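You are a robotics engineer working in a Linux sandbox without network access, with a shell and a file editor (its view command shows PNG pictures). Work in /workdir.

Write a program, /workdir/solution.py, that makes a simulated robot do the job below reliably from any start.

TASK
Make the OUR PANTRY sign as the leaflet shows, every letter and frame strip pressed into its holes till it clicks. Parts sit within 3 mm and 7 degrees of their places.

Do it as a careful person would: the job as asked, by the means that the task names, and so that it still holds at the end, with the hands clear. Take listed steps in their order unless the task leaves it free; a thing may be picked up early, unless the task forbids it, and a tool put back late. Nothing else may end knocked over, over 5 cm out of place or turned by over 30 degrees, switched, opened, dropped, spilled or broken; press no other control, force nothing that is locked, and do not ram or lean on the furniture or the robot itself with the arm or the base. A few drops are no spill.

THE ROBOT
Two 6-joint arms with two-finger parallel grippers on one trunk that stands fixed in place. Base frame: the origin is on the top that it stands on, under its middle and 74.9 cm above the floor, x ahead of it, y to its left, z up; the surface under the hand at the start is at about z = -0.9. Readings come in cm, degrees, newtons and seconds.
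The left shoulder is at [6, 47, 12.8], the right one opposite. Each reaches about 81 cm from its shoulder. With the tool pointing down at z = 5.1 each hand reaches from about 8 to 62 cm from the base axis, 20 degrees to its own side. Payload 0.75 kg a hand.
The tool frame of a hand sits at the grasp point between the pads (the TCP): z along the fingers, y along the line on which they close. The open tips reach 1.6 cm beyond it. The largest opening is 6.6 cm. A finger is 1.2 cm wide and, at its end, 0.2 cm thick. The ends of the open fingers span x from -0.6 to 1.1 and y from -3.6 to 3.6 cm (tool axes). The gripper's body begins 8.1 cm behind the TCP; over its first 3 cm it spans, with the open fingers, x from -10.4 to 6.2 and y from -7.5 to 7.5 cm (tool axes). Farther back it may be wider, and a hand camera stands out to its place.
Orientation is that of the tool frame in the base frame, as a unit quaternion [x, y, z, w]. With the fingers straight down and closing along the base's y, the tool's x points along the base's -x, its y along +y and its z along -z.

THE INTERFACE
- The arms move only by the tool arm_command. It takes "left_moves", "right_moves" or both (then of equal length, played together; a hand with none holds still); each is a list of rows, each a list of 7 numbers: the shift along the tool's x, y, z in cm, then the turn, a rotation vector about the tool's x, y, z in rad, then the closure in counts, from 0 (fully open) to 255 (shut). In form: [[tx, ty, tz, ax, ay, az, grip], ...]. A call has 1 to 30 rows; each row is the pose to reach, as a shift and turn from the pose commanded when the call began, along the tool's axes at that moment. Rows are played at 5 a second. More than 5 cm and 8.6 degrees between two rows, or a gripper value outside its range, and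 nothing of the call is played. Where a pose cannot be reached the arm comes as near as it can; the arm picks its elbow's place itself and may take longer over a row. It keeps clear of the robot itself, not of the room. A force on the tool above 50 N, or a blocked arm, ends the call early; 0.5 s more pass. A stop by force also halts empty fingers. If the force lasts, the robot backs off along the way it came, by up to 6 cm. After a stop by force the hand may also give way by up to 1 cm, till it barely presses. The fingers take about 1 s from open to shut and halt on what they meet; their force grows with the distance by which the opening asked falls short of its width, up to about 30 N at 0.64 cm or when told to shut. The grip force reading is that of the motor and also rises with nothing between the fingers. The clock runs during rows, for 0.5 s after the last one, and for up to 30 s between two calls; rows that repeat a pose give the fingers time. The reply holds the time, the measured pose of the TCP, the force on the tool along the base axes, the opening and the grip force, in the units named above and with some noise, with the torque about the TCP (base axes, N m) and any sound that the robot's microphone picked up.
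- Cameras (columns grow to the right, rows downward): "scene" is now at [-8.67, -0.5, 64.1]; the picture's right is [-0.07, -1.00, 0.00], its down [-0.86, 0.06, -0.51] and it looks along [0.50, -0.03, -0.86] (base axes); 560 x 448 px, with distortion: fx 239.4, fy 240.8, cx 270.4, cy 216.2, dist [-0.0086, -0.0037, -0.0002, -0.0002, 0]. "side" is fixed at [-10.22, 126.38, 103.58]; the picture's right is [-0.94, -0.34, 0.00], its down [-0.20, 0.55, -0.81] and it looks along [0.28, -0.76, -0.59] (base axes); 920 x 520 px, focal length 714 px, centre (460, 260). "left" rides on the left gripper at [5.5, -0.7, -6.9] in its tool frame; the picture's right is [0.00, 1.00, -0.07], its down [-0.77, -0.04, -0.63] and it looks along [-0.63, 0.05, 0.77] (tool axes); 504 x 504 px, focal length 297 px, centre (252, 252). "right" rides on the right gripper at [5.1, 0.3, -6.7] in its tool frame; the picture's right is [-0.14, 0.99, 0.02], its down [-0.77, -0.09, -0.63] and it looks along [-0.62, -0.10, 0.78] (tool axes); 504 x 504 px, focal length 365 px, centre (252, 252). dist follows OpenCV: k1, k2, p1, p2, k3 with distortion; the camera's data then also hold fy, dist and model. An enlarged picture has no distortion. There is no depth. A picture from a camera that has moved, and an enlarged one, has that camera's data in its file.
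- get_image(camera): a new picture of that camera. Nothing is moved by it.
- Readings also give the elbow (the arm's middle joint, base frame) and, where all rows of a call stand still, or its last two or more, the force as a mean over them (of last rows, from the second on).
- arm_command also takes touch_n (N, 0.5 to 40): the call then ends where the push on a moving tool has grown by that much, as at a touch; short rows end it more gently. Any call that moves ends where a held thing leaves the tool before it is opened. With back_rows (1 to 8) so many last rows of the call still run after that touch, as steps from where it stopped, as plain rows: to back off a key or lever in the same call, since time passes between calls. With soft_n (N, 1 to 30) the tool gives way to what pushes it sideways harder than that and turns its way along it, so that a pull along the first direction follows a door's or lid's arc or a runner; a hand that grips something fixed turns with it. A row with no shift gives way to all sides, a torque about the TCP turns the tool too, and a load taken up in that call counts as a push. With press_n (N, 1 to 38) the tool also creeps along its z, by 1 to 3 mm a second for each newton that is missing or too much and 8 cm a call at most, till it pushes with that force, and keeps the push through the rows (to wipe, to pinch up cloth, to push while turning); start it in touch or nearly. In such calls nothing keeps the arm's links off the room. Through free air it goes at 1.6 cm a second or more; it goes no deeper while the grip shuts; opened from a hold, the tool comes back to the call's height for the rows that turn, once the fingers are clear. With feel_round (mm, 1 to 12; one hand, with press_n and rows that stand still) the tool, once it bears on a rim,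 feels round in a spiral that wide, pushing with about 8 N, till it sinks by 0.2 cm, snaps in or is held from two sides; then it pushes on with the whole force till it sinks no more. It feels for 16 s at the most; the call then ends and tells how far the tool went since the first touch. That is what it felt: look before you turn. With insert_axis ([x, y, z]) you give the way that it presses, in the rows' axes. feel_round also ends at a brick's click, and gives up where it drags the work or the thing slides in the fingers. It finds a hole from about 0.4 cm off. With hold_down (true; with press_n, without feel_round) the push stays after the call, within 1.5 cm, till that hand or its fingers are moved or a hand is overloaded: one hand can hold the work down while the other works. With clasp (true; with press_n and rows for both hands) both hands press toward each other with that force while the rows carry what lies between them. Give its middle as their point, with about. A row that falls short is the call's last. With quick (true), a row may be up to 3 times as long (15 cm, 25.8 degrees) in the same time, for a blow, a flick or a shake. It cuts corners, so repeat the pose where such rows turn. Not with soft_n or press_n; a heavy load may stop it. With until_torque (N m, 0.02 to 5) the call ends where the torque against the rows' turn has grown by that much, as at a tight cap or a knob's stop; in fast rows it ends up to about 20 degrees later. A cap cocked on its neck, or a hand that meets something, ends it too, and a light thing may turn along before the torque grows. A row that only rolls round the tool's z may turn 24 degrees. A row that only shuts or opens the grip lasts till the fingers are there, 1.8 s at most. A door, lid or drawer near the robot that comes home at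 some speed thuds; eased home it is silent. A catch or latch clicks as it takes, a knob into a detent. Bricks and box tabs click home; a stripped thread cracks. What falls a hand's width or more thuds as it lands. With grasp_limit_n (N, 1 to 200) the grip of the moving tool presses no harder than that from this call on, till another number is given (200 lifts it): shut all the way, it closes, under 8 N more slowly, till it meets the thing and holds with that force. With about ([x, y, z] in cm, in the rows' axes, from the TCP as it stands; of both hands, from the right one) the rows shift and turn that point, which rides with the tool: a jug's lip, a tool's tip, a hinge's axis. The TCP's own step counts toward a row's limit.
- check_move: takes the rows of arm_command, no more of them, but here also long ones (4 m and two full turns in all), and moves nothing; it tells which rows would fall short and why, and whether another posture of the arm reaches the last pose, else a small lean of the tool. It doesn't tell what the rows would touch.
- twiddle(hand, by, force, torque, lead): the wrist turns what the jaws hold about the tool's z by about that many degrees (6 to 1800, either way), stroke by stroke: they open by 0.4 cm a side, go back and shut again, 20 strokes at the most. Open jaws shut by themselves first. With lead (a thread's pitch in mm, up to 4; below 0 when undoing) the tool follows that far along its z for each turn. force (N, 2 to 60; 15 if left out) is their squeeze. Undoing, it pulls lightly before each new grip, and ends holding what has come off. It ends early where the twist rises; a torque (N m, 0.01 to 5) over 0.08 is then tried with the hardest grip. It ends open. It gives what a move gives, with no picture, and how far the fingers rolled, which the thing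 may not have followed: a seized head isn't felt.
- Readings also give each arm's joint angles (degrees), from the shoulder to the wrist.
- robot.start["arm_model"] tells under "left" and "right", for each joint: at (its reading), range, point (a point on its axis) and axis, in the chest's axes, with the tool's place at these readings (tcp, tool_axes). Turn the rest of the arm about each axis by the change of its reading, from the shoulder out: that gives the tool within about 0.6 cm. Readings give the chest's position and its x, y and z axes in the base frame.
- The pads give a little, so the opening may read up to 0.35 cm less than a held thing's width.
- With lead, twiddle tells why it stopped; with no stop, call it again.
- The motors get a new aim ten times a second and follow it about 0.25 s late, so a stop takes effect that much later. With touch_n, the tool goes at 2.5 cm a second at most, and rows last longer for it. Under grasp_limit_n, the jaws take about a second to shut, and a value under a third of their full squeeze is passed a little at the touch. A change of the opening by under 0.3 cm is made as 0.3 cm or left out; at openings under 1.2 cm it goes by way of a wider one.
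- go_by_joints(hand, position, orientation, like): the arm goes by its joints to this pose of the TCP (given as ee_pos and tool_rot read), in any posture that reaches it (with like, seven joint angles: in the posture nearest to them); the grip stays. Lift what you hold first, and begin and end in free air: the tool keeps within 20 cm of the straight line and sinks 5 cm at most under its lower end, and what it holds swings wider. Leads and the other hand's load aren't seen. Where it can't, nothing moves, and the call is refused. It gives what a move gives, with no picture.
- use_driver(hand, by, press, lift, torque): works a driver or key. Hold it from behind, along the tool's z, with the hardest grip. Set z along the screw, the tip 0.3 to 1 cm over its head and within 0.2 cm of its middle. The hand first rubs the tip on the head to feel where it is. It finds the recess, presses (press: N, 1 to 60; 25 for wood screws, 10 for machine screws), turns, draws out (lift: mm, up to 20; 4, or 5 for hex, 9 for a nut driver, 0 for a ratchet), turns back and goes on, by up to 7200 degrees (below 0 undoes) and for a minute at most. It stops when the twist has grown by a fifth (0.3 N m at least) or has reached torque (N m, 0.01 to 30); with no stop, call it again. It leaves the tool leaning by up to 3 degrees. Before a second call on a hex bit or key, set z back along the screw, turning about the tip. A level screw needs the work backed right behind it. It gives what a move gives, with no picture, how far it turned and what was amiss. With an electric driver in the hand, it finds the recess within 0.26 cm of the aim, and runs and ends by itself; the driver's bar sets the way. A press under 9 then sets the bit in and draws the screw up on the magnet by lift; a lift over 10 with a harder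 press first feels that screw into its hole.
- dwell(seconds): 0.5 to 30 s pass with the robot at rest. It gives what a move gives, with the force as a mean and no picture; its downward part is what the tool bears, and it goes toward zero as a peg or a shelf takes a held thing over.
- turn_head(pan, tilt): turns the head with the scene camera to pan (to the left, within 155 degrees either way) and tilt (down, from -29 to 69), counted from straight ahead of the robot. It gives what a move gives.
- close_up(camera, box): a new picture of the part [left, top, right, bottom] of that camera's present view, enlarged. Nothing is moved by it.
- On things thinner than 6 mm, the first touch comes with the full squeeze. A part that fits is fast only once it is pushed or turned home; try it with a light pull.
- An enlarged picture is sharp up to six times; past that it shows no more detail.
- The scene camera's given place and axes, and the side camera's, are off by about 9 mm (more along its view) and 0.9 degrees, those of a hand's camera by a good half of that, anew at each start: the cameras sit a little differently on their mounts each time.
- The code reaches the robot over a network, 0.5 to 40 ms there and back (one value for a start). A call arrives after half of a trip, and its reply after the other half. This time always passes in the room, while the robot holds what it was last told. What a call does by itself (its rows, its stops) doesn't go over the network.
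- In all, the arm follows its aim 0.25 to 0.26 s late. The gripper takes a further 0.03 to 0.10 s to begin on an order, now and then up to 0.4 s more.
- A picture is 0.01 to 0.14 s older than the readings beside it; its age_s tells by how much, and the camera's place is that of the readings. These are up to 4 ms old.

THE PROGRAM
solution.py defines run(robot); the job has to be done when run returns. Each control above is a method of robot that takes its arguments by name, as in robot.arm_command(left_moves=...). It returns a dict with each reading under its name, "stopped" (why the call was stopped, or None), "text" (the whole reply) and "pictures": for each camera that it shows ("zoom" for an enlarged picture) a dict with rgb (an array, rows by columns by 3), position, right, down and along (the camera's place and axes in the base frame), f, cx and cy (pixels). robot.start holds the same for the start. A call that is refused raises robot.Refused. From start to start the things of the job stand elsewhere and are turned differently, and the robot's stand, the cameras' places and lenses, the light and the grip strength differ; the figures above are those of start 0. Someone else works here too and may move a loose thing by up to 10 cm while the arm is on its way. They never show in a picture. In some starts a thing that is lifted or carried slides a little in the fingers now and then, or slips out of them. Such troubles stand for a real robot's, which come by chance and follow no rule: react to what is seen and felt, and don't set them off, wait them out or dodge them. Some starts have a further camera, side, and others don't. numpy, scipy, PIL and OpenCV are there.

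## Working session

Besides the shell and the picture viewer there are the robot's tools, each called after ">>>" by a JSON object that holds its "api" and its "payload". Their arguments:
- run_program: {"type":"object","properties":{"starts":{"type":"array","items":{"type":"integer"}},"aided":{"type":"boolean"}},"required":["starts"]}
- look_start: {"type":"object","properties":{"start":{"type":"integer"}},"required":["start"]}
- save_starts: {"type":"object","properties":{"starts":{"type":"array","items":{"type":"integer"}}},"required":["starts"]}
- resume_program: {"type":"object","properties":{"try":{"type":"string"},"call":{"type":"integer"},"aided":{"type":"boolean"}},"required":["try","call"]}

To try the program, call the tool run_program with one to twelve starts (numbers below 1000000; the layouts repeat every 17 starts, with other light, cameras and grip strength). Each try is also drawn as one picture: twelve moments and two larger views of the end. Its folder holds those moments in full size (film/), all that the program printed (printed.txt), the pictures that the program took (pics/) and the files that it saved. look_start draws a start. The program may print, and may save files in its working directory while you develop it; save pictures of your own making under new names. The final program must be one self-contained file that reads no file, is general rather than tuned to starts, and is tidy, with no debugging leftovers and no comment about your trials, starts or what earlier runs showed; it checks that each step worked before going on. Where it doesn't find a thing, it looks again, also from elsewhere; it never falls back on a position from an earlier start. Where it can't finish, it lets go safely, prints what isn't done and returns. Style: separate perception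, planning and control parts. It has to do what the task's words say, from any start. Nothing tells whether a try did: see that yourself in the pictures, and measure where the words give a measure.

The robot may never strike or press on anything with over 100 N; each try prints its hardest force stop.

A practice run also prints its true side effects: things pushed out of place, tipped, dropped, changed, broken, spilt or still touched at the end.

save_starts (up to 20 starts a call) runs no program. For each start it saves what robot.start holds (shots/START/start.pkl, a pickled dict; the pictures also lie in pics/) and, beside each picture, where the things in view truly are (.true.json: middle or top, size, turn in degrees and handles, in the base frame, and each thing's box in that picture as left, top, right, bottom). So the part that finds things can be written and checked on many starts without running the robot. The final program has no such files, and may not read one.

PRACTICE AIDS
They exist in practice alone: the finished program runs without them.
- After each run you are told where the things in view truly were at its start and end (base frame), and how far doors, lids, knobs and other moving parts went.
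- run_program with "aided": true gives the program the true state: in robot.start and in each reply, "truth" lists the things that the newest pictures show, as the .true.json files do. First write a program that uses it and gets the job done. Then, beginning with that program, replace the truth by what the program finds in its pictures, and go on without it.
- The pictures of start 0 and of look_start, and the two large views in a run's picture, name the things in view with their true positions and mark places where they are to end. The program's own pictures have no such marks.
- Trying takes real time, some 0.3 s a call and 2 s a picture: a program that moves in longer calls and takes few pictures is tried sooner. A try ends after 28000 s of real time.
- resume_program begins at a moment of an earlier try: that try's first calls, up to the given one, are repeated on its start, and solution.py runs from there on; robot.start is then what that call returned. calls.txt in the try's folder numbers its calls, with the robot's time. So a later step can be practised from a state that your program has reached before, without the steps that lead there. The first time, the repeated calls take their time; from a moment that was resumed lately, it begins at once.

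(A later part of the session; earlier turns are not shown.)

```bash
cd /workdir && ls && ls src dev && wc -l src/*
```

```text
__pycache__
dev
pics
runs
shots
solution.py
src
start0
dev:
a.jpg
a.png
b.jpg
base0.py
build.sh
cal_tmp.py
e1.py
e10.py
e2.py
e3.py
e4.py
e5.py
ecommon.py
ed.py
exp.py
holes0.npy
holes1.npy
kin0.py
letters.pkl
lg.sh
m1.py
m2.py
m3.py
m4.py
m5.py
m6.py
m7.py
m8.py
m9.py
mkcal.py
mont.py
mosaic.npy
o1.pkl
o1.py
o10.py
o2.pkl
o2.py
o3.py
o4.py
o5.py
o6.py
o7.py
o8.py
o9.py
obs4.pkl
p1.py
p10.py
p11.py
p12.py
p13.py
p14.py
p15.py
p16.py
p17.py
p2.py
p3.py
p4.py
p5.py
p6.py
p7.py
p8.py
p9.py
rec.py
rp.py
scenes0.png
scenes1.png
sol.py
src_v1
src_v2
stats.py
sum.py
t1.py
t2.py
t3.py
t4.py
t5.py
t6.py
t7.py
t8.py
t9.py
util.py

src:
00_geometry.py
10_kitdata.py
11_kit.py
20_robot.py
30_views.py
31_parts.py
40_planning.py
50_control.py
60_job.py
   121 src/00_geometry.py
    48 src/10_kitdata.py
   326 src/11_kit.py
   160 src/20_robot.py
   220 src/30_views.py
   377 src/31_parts.py
   360 src/40_planning.py
   255 src/50_control.py
   482 src/60_job.py
  2349 total
```

```bash
cd /workdir && cp -r src dev/src_v3 && cat src/60_job.py
```

```text
# ======================================================================================
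# The job
# ======================================================================================

HEAD_POSES = ((0, 57), (20, 57), (-20, 57), (0, 45), (0, 68))
PARKING = np.array([26.0, 58.0, 22.0])
ATTEMPTS = 6


@dataclass
class Grip:
    """A part in a hand: the load has its pose in the tool frame, and the origin is where it was taken from."""
    arm: Arm
    hold: Hold
    load: Part
    origin: np.ndarray
    setbacks: int = 0

    @property
    def part(self):
        return Part(self.load.shape, self.arm.pose @ self.load.pose)

    @property
    def firm(self):
        return -0.45 < self.arm.gap - self.hold.width < 0.2

    @property
    def crosswise(self):
        """Whether the opening, less the pads' give, shows that a strip is held by its other two faces."""
        shape = self.load.shape
        other = shape.height + 2 * shape.half_size[1] - self.hold.width
        return shape.is_strip and abs(self.arm.gap + 0.1 - other) < abs(self.arm.gap + 0.1 - self.hold.width)


class Job:
    def __init__(self, robot):
        self.link = Link(robot)
        self.kinematics = {hand: Kinematics(robot.start, hand) for hand in HANDS}
        self.arms = {hand: Arm(self.link, self.kinematics[hand]) for hand in HANDS}
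        self.eyes = Eyes(self.link, self.kinematics)
        self.bench = self.planner = self.grip = None
        self.surveyed = False
        self.unclicked = {}  # slots whose part sits in its holes, with the clicks heard before it went in

    def run(self):
        going = self.persist(self.set_up)
        for _ in range(2):
            while going and self.bench.open_slots:
                slot = self.bench.open_slots[0]
                going = self.persist(self.install, slot) or slot in self.unclicked
            going = going and self.persist(self.check_sign)
            if not going or not self.bench.open_slots:
                break
        self.persist(self.clear_hands)
        left = [slot[0] for slot in (self.bench.open_slots if self.bench else SLOTS)]
        left += [slot[0] + ' (no click)' for slot in self.unclicked]
        print('Not done: ' + ', '.join(left) if left else 'The sign is complete.')

    def persist(self, step, *arguments):
        """Tries a step again after each setback, a few times, and tells whether it worked."""
        for attempt in range(ATTEMPTS):
            try:
                if attempt:
                    self.recover()
                step(*arguments)
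                return True
            except Setback as setback:
                print(f'Setback: {setback}')
        return False

    def recover(self):
        """Gets the hands into free air, and takes nothing on the table for known."""
        self.surveyed = False
        if self.grip:
            self.grip = replace(self.grip, setbacks=self.grip.setbacks + 1) if self.grip.firm else None
        for arm in sorted(self.arms.values(), key=self.carries):
            if not self.carries(arm) and arm.opening < arm.gap + 0.3 < FULL_GAP:
                arm.set_opening(arm.gap + 0.7)
            if self.bench and not self.parked(arm):
                arm.shift(UP * max(self.bench.holder_top + HOVER + 2.5 - arm.pose[2, 3], 0.5))

    def carries(self, arm):
        return self.grip is not None and self.grip.arm is arm

    # ----- moving about -----

    @staticmethod
    def parking(arm):
        return arm.kinematics.inverse(make_pose(DOWN, PARKING * (1, arm.kinematics.side, 1)))

    def parked(self, arm):
        return abs(arm.aim - self.parking(arm)).max() < 5 * DEG

    def park(self, *hands):
        for arm in map(self.arms.get, hands):
            if not self.parked(arm):
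                self.move(arm, self.parking(arm))

    def move(self, arm, q):
        if not arm.tracked:
            arm.jump(arm.aim)
        load = self.grip.load if self.carries(arm) else None
        arm.travel(self.planner.path(arm.hand, arm.aim, q, load), speed=14 if load else 20)
        if load and not self.grip.firm:
            raise Setback(f'the {load.shape.kind} has slipped')

    def clear_hands(self):
        """Lays down what is still held, and takes both hands away from the work."""
        if self.grip:
            self.set_down(self.grip.origin)
        if self.planner:
            self.park(*HANDS)

    # ----- getting to know the place -----

    def set_up(self):
        """Finds the sign and the leaflet, then uses the sign's holes to measure the errors of arms and cameras."""
        for arm in self.arms.values():
            arm.jump(self.parking(arm))
        sight = self.first_sight()
        arms = [self.sight_from_postures(arm) for arm in self.arms.values()]
        pose, scale, camera, misfit = calibrate(self.bench.sign.pose, self.eyes.overview.stated, [sight], arms)
        print('CAL', pose[:3, 3], yaw_of(pose) / DEG, scale * 33.6, misfit, [len(a[1]) for a in arms])  # DEBUG
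        if misfit > 1.2:
            raise Setback('the views of the sign do not agree')
        self.eyes.overview.pose = camera
        self.map_bench(pose, scale)
        dump('cal', (pose, scale, camera, self.kinematics, self.bench.leaflet.pose))  # DEBUG

    def first_sight(self):
        height = SIGN_SIZE[2] - 0.6
        for pan, tilt in HEAD_POSES:
            self.eyes.turn_head(pan, tilt)
            for x, y in ((33, -3), (33, 14), (33, -20), (22, -3)):
                view = self.eyes.scene(np.array([x, y, height]), 52)
                sight = sight_sign(view, height, 1.0, least=20)
                if sight:
                    scale = (view.eye[2] - height) / sight.camera[2, 3]
                    pose = view.pose @ inv(make_pose(sight.camera[:3, :3], sight.camera[:3, 3] * scale))
                    pose = make_pose(rot_z(yaw_of(pose)), at_height(pose[:3, 3], height))
                    self.eyes.overview.pose = pose @ make_pose(sight.camera[:3, :3], sight.camera[:3, 3] * scale)
                    self.map_bench(pose, scale)
                    return sight
        raise Setback('the sign is not in sight')

    def map_bench(self, sign_pose, scale):
        bench = Bench(sign_pose, scale)
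        for x, y in ((52, 0), (52, 15), (52, -15)):
            bench.leaflet = find_leaflet(self.eyes.scene(np.array([x, y, 0]), 75), bench.sign, bench.table)
            print('leaflet', bench.leaflet.score, bench.leaflet.middle, yaw_of(bench.leaflet.pose) / DEG)  # DEBUG
            if bench.leaflet.score > 0.5:
                self.bench, self.planner = bench, Planner(bench, self.kinematics)
                return
        raise Setback('the leaflet is not in sight')

    def sight_from_postures(self, arm):
        kinematics, views, sights = arm.kinematics, [], []
        camera = View(self.link.robot.start['pictures'][arm.hand], kinematics.mount)
        for hull in finger_hulls(FULL_GAP, 0.2):
            camera.cover(hull)
        arm.opening = FULL_GAP
        for posture in self.planner.calibration_postures(arm.hand, camera, 9):
            self.move(arm, posture)
            view, q = self.eyes.hand(arm.hand)
            views.append(view)
            sights.append((q, sight_sign(view, self.bench.sign.pose[2, 3], self.bench.scale)))
        self.park(arm.hand)
        sights = [(q, sight) for q, sight in sights if sight]
        if len(sights) < 6:
            raise Setback(f'the {arm.hand} camera saw too little of the sign')
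        return kinematics, sights, find_finger_ends(views, FULL_GAP, kinematics.stated_mount)

    def find_sign(self):
        """Looks for the sign anew, with the empty hands out of the way."""
        self.park(*(hand for hand, arm in self.arms.items() if not self.carries(arm)))
        sign, found = self.bench.sign, []
        for width, turn, enough in ((56, 40, 0.75), (80, 180, 0.55)):
            view = self.eyes.scene(sign.middle, width)
            found.append(find_body(view, sign.shape, sign.pose, width / 4, turn))
            seen = max(found, key=lambda each: each.score)
            print('sign', seen.score, difference(seen.pose, sign.pose))  # DEBUG
            if seen.score > enough:
                sign.pose = seen.pose
                return view
        raise Setback('the sign is not in sight')

    def survey(self):
        """Finds the sign and the loose parts: from the head, and what is needed next and still lacking from the hands."""
        bench, kind = self.bench, self.bench.open_slots[0][0]
        middle = self.find_sign()
        left, right = (self.eyes.scene(np.array([32, y, bench.table]), 54) for y in (30, -30))
        tiles = [(view, (x, y), 12) for x in (20, 43) for view, y in
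                 ((left, 41), (left, 19), (middle, 0), (right, -19), (right, -41))]
        bench.loose = []
        take_stock(bench, tiles)
        if bench.lacking[kind] and bench.shapes[kind].is_letter:
            self.find_stray(bench.shapes[kind], tiles)
        for x, y in grid((32, 16, 46), (0, 20, -20, 38, -38)):
            if not any(part.shape.kind == kind for part in bench.loose):
                take_stock(bench, [(view, (x, y), 12) for view in self.look_from(np.array([x, y, bench.table]), [UP], 30)])
        bench.holder_marks += [replace(part) for part in bench.loose]
        self.surveyed = True
        print('stock', ' '.join(f'{p.shape.kind[0]}{p.middle[:2].round(1)}{p.score:.2f}' for p in bench.loose[::-1]))  # DEBUG

    def find_stray(self, shape, tiles):
        """Takes a closer look at the likeliest places of a fallen letter."""
        for _ in range(3):
            guess = stray_letter(self.bench, shape, tiles)
            if guess and self.inspect(guess):
                self.bench.loose.append(guess)
                return

    def inspect(self, part):
        """Measures from several sides how a part lies, and tells whether it is there."""
        turns = np.radians((90, 270) if part.shape.is_strip else (0, 90, 180, 270)) + yaw_of(part.pose)
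        views = self.look_from(part.middle, [unit(UP + 0.5 * rot_z(turn)[:, 0]) for turn in turns], 22)
        if len(views) < 2:
            views += self.look_from(part.middle, [UP, unit(np.array([-0.7, 0, 1]))], 22)
        seen = (strip_from_sides if part.shape.is_strip else letter_from_sides)(part, views, self.bench)
        print('   sides', part.shape.kind, round(seen.score, 2), seen.middle, seen.pose[2, :3], len(views), part.middle)  # DEBUG
        part.inspected, part.other_roll = True, seen.other_roll
        return self.confirm(part, seen)

    def confirm(self, part, seen):
        """Takes over what a closer look has shown of a part, and tells whether it is there."""
        if seen.score < 0.5:
            self.bench.mirages.append(part)
            return False
        part.pose, part.score = seen.pose, seen.score
        return True

    def look_from(self, point, directions, distance):
        """Pictures of a point from these directions, taken with the nearer hand."""
        arm = self.arms[HANDS[int(point[1] < 0)]]
        self.park(other_hand(arm.hand))
        arm.opening, views = FULL_GAP, []
        for direction in directions:
            q = self.planner.viewpoint(arm.hand, point, direction, distance)
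            if q is not None:
                self.move(arm, q)
                views.append(self.eyes.hand(arm.hand)[0])
                views[-1].slack = 0.08
        return views

    def check_sign(self):
        """Looks whether every part is in its place, and opens the slots of those that are not."""
        self.find_sign()
        view, seated = self.eyes.scene(self.bench.sign.middle, 44), self.bench.seated
        for slot, part in zip(list(self.bench.sign.shape.seated), seated):
            print('check', slot[0], support(part, [view], seated))  # DEBUG
            if support(part, [view], seated) < 0.4:
                self.reopen(slot)

    def reopen(self, slot):
        self.bench.unseat(slot)
        self.unclicked.pop(slot, None)
        self.surveyed = False

    # ----- one part -----

    def install(self, slot):
        print('=====', slot, self.link.readings['t'])  # DEBUG
        if slot not in self.unclicked:
            self.bring(slot)
        pegs = self.bench.shapes[slot[0]].pegs
        for share in (0.5, 0.3, 0.7):
            if self.link.clicks == self.unclicked[slot]:
                self.press_from_above(slot, pegs[0] + share * (pegs[1] - pegs[0]))
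        if self.link.clicks == self.unclicked[slot]:
            raise Setback(f'the {slot[0]} does not click')
        del self.unclicked[slot]

    def bring(self, slot):
        for _ in range(6):
            route = self.planner.route(self.grip.part, slot, self.grip.hold) if self.grip else self.pick_up(slot)
            if route is None or self.grip.setbacks > 1:
                self.grip.hold.cost += 2
                self.set_down(self.grip.origin)
            elif route.action in ('set down', 'tip over'):
                self.set_down(route.target)
                self.surveyed &= route.action == 'set down'
            elif route.action == 'hand over':
                self.hand_over(route.target, route.next_hold)
            elif self.insert(slot, route.target):
                return
        raise Setback(f'the {slot[0]} does not get to its place')

    def hover(self, hold, part):
        """Brings the open hand above its hold on a part, and gives the picture from there."""
        arm = self.arms[hold.hand]
        self.park(other_hand(arm.hand))
        arm.opening = FULL_GAP
        self.move(arm, arm.joints_for(shifted(part.pose @ hold.tool, UP * (HOVER + 0.8))))
        return self.eyes.hand(arm.hand)[0]

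    def approach(self, slot):
        """Brings a hand over the part for a slot, and measures the part with that hand's camera."""
        if not self.surveyed:
            self.survey()
        for _ in range(4):
            for part in self.bench.loose:
                doubtful = not part.inspected and (part.shape.is_strip or part.score < 0.7)
                if part.shape.kind == slot[0] and doubtful and not self.inspect(part):
                    raise Setback(f'the {slot[0]} is not where it was')
            part, route = self.planner.choose(slot)
            print('route', route.action, route.hold.hand, round(route.cost, 1), route.hold.width, route.hold.tool[:3, 2])  # DEBUG
            view, others = self.hover(route.hold, part), self.bench.others(part)
            seen = fit_part(part, (0.3, 0.3, 0.02, 0.1, 0.1, 2), [view], others)
            change = difference(seen.pose, part.pose)
            print('   hover', round(seen.score, 2), change * [1, 1, 1, 57, 57, 57], part.shape.is_letter and shows_pegs(seen, view))  # DEBUG
            if not part.inspected and (seen.score < 0.7 or shows_pegs(seen, view)):
                part.score = 0.0
            elif not self.confirm(part, seen):
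                raise Setback(f'the {slot[0]} has moved')
            elif norm(change[:3]) < 0.6 and norm(change[3:]) < 8 * DEG:
                return part, route, self.planner.finger_play(route.hold, part, others)
        raise Setback(f'the {slot[0]} does not look the same twice')

    def pick_up(self, slot):
        for _ in range(3):
            part, route, play = self.approach(slot)
            self.grip = self.take_hold(part, route.hold, max(play, 0.2))
            if not self.grip.crosswise:
                break
            self.let_go(route.hold, part)
            part.pose, part.other_roll = rolled(part, part.other_roll).pose, -part.other_roll
        else:
            raise Setback(f'it is not clear how the {slot[0]} lies')
        self.bench.loose.remove(part)
        self.grip.arm.shift(UP * self.planner.rise_to_clear(part))
        if not self.grip.firm:
            raise Setback(f'the {slot[0]} did not come along')
        return route

    def take_hold(self, part, hold, play):
        """Slides the fingers round a part and shuts them. A hold that fails is shunned after."""
        arm, tool = self.arms[hold.hand], part.pose @ hold.tool
        arm.opening, axis = min(hold.width + 2 * play, FULL_GAP), -tool[:3, 2]
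        ends = on_fingers(FINGER_END, arm.opening)
        arm.home_in(shifted(tool, axis * 1.7 / max(axis[2], 0.7)), ends, play / 2, axis)
        for back in (0.5, 0.15, 0, 0, 0):
            arm.glide(shifted(tool, axis * back), speed=4, free=False)
            miss = arm.miss(tool, ends).mean(axis=0)
            if miss @ axis > back + 0.4:
                hold.cost += 1.5
                arm.glide(shifted(tool, axis * 3), free=False)
                raise Setback(f'the fingers met something on their way to the {part.shape.kind}')
            if norm(miss) < 0.13:
                break
        arm.set_opening(0)
        grip = Grip(arm, hold, Part(part.shape, between_fingers(inv(arm.pose) @ part.pose, hold)), part.pose)
        print('   grasp', miss, arm.miss(tool, ends).mean(axis=0), play, arm.gap - hold.width, arm.force)  # DEBUG
        if not grip.firm:
            hold.cost += 1.5
            arm.set_opening(max(hold.width, arm.gap) + 2 * play)
            arm.glide(shifted(tool, axis * 3), free=False)
            raise Setback(f'the fingers did not get the {part.shape.kind}')
        return grip

    def measure_load(self, q, views):
        grip = self.grip
        load = pose_in_hand(grip.load, grip.hold, grip.arm.kinematics.tool_pose(q), views)
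        print('   load', round(load.score, 2), to_vector(inv(grip.load.pose) @ load.pose) * [1, 1, 1, 57, 57, 57])  # DEBUG
        if load.score > 0.4:
            grip.load = load

    def carry_over(self, pose, height):
        arm = self.grip.arm
        self.park(other_hand(arm.hand))
        self.move(arm, arm.joints_for(shifted(pose @ inv(self.grip.load.pose), UP * height)))

    def let_go(self, hold, part):
        """Opens the fingers as far as the part's neighbours allow, draws them back and lifts the hand."""
        arm, self.grip = self.arms[hold.hand], None
        arm.set_opening(hold.width + 2 * max(self.planner.finger_play(hold, part, self.bench.others(part)), 0.25))
        back = -2 * arm.pose[:3, 2]
        arm.shift(back)
        arm.shift(UP * (self.planner.rise_to_clear(part) - back[2]))

    def set_down(self, pose):
        arm = self.grip.arm
        self.carry_over(pose, self.planner.rise_to_clear(Part(self.grip.load.shape, pose)))
        view, q = self.eyes.hand(arm.hand)
        self.measure_load(q, [view])
        tool = pose @ inv(self.grip.load.pose)
        arm.home_in(shifted(tool, UP), [FINGER_END], 0.12)
        for above in (0.6, 0.25, 0):
            arm.glide(shifted(tool, UP * above), speed=3, free=False)
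            if arm.miss(tool, FINGER_END)[2] > above + 0.3:
                break
        self.bench.loose.append(self.grip.part)
        self.let_go(self.grip.hold, self.bench.loose[-1])

    def hand_over(self, pose, hold):
        """Holds the part out in the air, and has the other hand take it."""
        giver, taker = self.grip.arm, self.arms[hold.hand]
        self.carry_over(pose, 0)
        tool = self.grip.part.pose @ hold.tool
        taker.opening = FULL_GAP
        self.move(taker, taker.joints_for(self.stand_off(taker, tool)))
        taker.glide(shifted(tool, -4.5 * tool[:3, 2]))
        views = [self.eyes.hand(taker.hand)[0], self.eyes.hand(giver.hand)[0]]
        views[1].slack = 0.1
        part = best_fit([self.grip.part], (0.2, 0.4, 0.4, 4, 4, 4), views, frame=self.grip.part.pose, reach=0.7)
        print('   offered', round(part.score, 2), to_vector(inv(self.grip.part.pose) @ part.pose) * [1, 1, 1, 57, 57, 57])  # DEBUG
        try:
            grip = self.take_hold(part, hold, 0.8)
            giver.set_opening(self.grip.hold.width + 1.6)
            self.grip = replace(grip, origin=self.grip.origin)
        finally:
            empty = taker if self.carries(giver) else giver
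            tool = empty.pose
            empty.glide(shifted(tool, -4 * tool[:3, 2]), free=False)
            empty.glide(self.stand_off(empty, tool), speed=14)

    @staticmethod
    def stand_off(arm, tool):
        """A pose drawn back from a handover, toward the arm's own side."""
        return shifted(tool, -5 * tool[:3, 2] + (0, 12 * arm.kinematics.side, 0))

    def sight_seat(self, place):
        """Measures the sign and the held part. Gives the part's seat (a pose on the sign) where the arm has to
        put it, or None if the sign is not where it was."""
        sign, held = self.bench.sign, self.grip.part
        view, q = self.eyes.hand(self.grip.arm.hand)
        scene = self.eyes.scene((sign.middle + held.middle) / 2, 42)
        true = fit_part(sign, (1, 1, 0.01, 0.01, 0.01, 3), [scene], [held], reach=0.7)
        seen = fit_part(true, (0.3, 0.3, 0.05, 0.1, 0.1, 1), [view], [held])
        print('   sign', round(true.score, 2), difference(true.pose, sign.pose) * [1, 1, 1, 57, 57, 57], round(seen.score, 2), difference(seen.pose @ place, true.pose @ place) * [1, 1, 1, 57, 57, 57])  # DEBUG
        if true.score < 0.6:
            return None
        sign.pose, seen = true.pose, seen if seen.score > 0.5 else true
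        scene.pose = seen.pose @ inv(true.pose) @ scene.pose
        self.measure_load(q, [view] if held.shape.is_letter else [view, scene])
        return seen.pose @ place

    def insert(self, slot, goal):
        """Puts the held part into its holes, presses it as it is held, and lets go.
        False if the sign has moved meanwhile."""
        arm, shape = self.grip.arm, self.grip.load.shape
        place, clicks = inv(self.bench.sign.pose) @ goal, self.link.clicks
        for _ in range(4):
            self.carry_over(self.bench.sign.pose @ place, HOVER)
            seat = self.sight_seat(place)
            if seat is None:
                self.find_sign()
                return False
            if lower_pegs(arm, seat, self.grip.load):
                break
            arm.shift(UP * (HOVER - 1))
        else:
            raise Setback(f'the pegs of the {shape.kind} do not find their holes')
        hold, self.grip, self.unclicked[slot] = self.grip.hold, None, clicks
        self.bench.seat(slot)
        if self.link.clicks == clicks:
            arm.press(transform(arm.pose, FINGER_END), limit=30, slide=0.25)
        self.let_go(hold, Part(shape, self.bench.sign.pose @ place))
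        return True

    def press_from_above(self, slot, point):
        """Looks whether the part is still in its holes, and presses on a point of it with the finger ends."""
        if not self.surveyed:
            self.find_sign()
        part = self.bench.part_in(slot)
        hold = self.planner.press(part, point, min(HANDS, key=lambda hand: self.parked(self.arms[hand])))
        if hold is None:
            raise Setback(f'no hand can press on the {slot[0]}')
        arm = self.arms[hold.hand]
        seen = fit_part(part, (0.3, 0.3, 0.1, 1, 1, 2), [self.hover(hold, part)], self.bench.others(part))
        print('   seated', hold.hand, round(hold.cost, 1), hold.width, round(seen.score, 2), difference(seen.pose, part.pose) * [1, 1, 1, 57, 57, 57])  # DEBUG
        if seen.score < 0.5 or norm(seen.middle - part.middle) > 0.6:
            self.reopen(slot)
            raise Setback(f'the {slot[0]} is not in its holes')
        tool, arm.opening = seen.pose @ hold.tool, hold.width
        arm.home_in(shifted(tool, UP * 0.5), [FINGER_END], 0.15)
        arm.glide(shifted(tool, UP * -0.1), speed=2, free=False)
        arm.press(transform(tool, FINGER_END), limit=44, slide=0.8)
        arm.shift(UP * (HOVER - 1))


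def run(robot):
    Job(robot).run()
```

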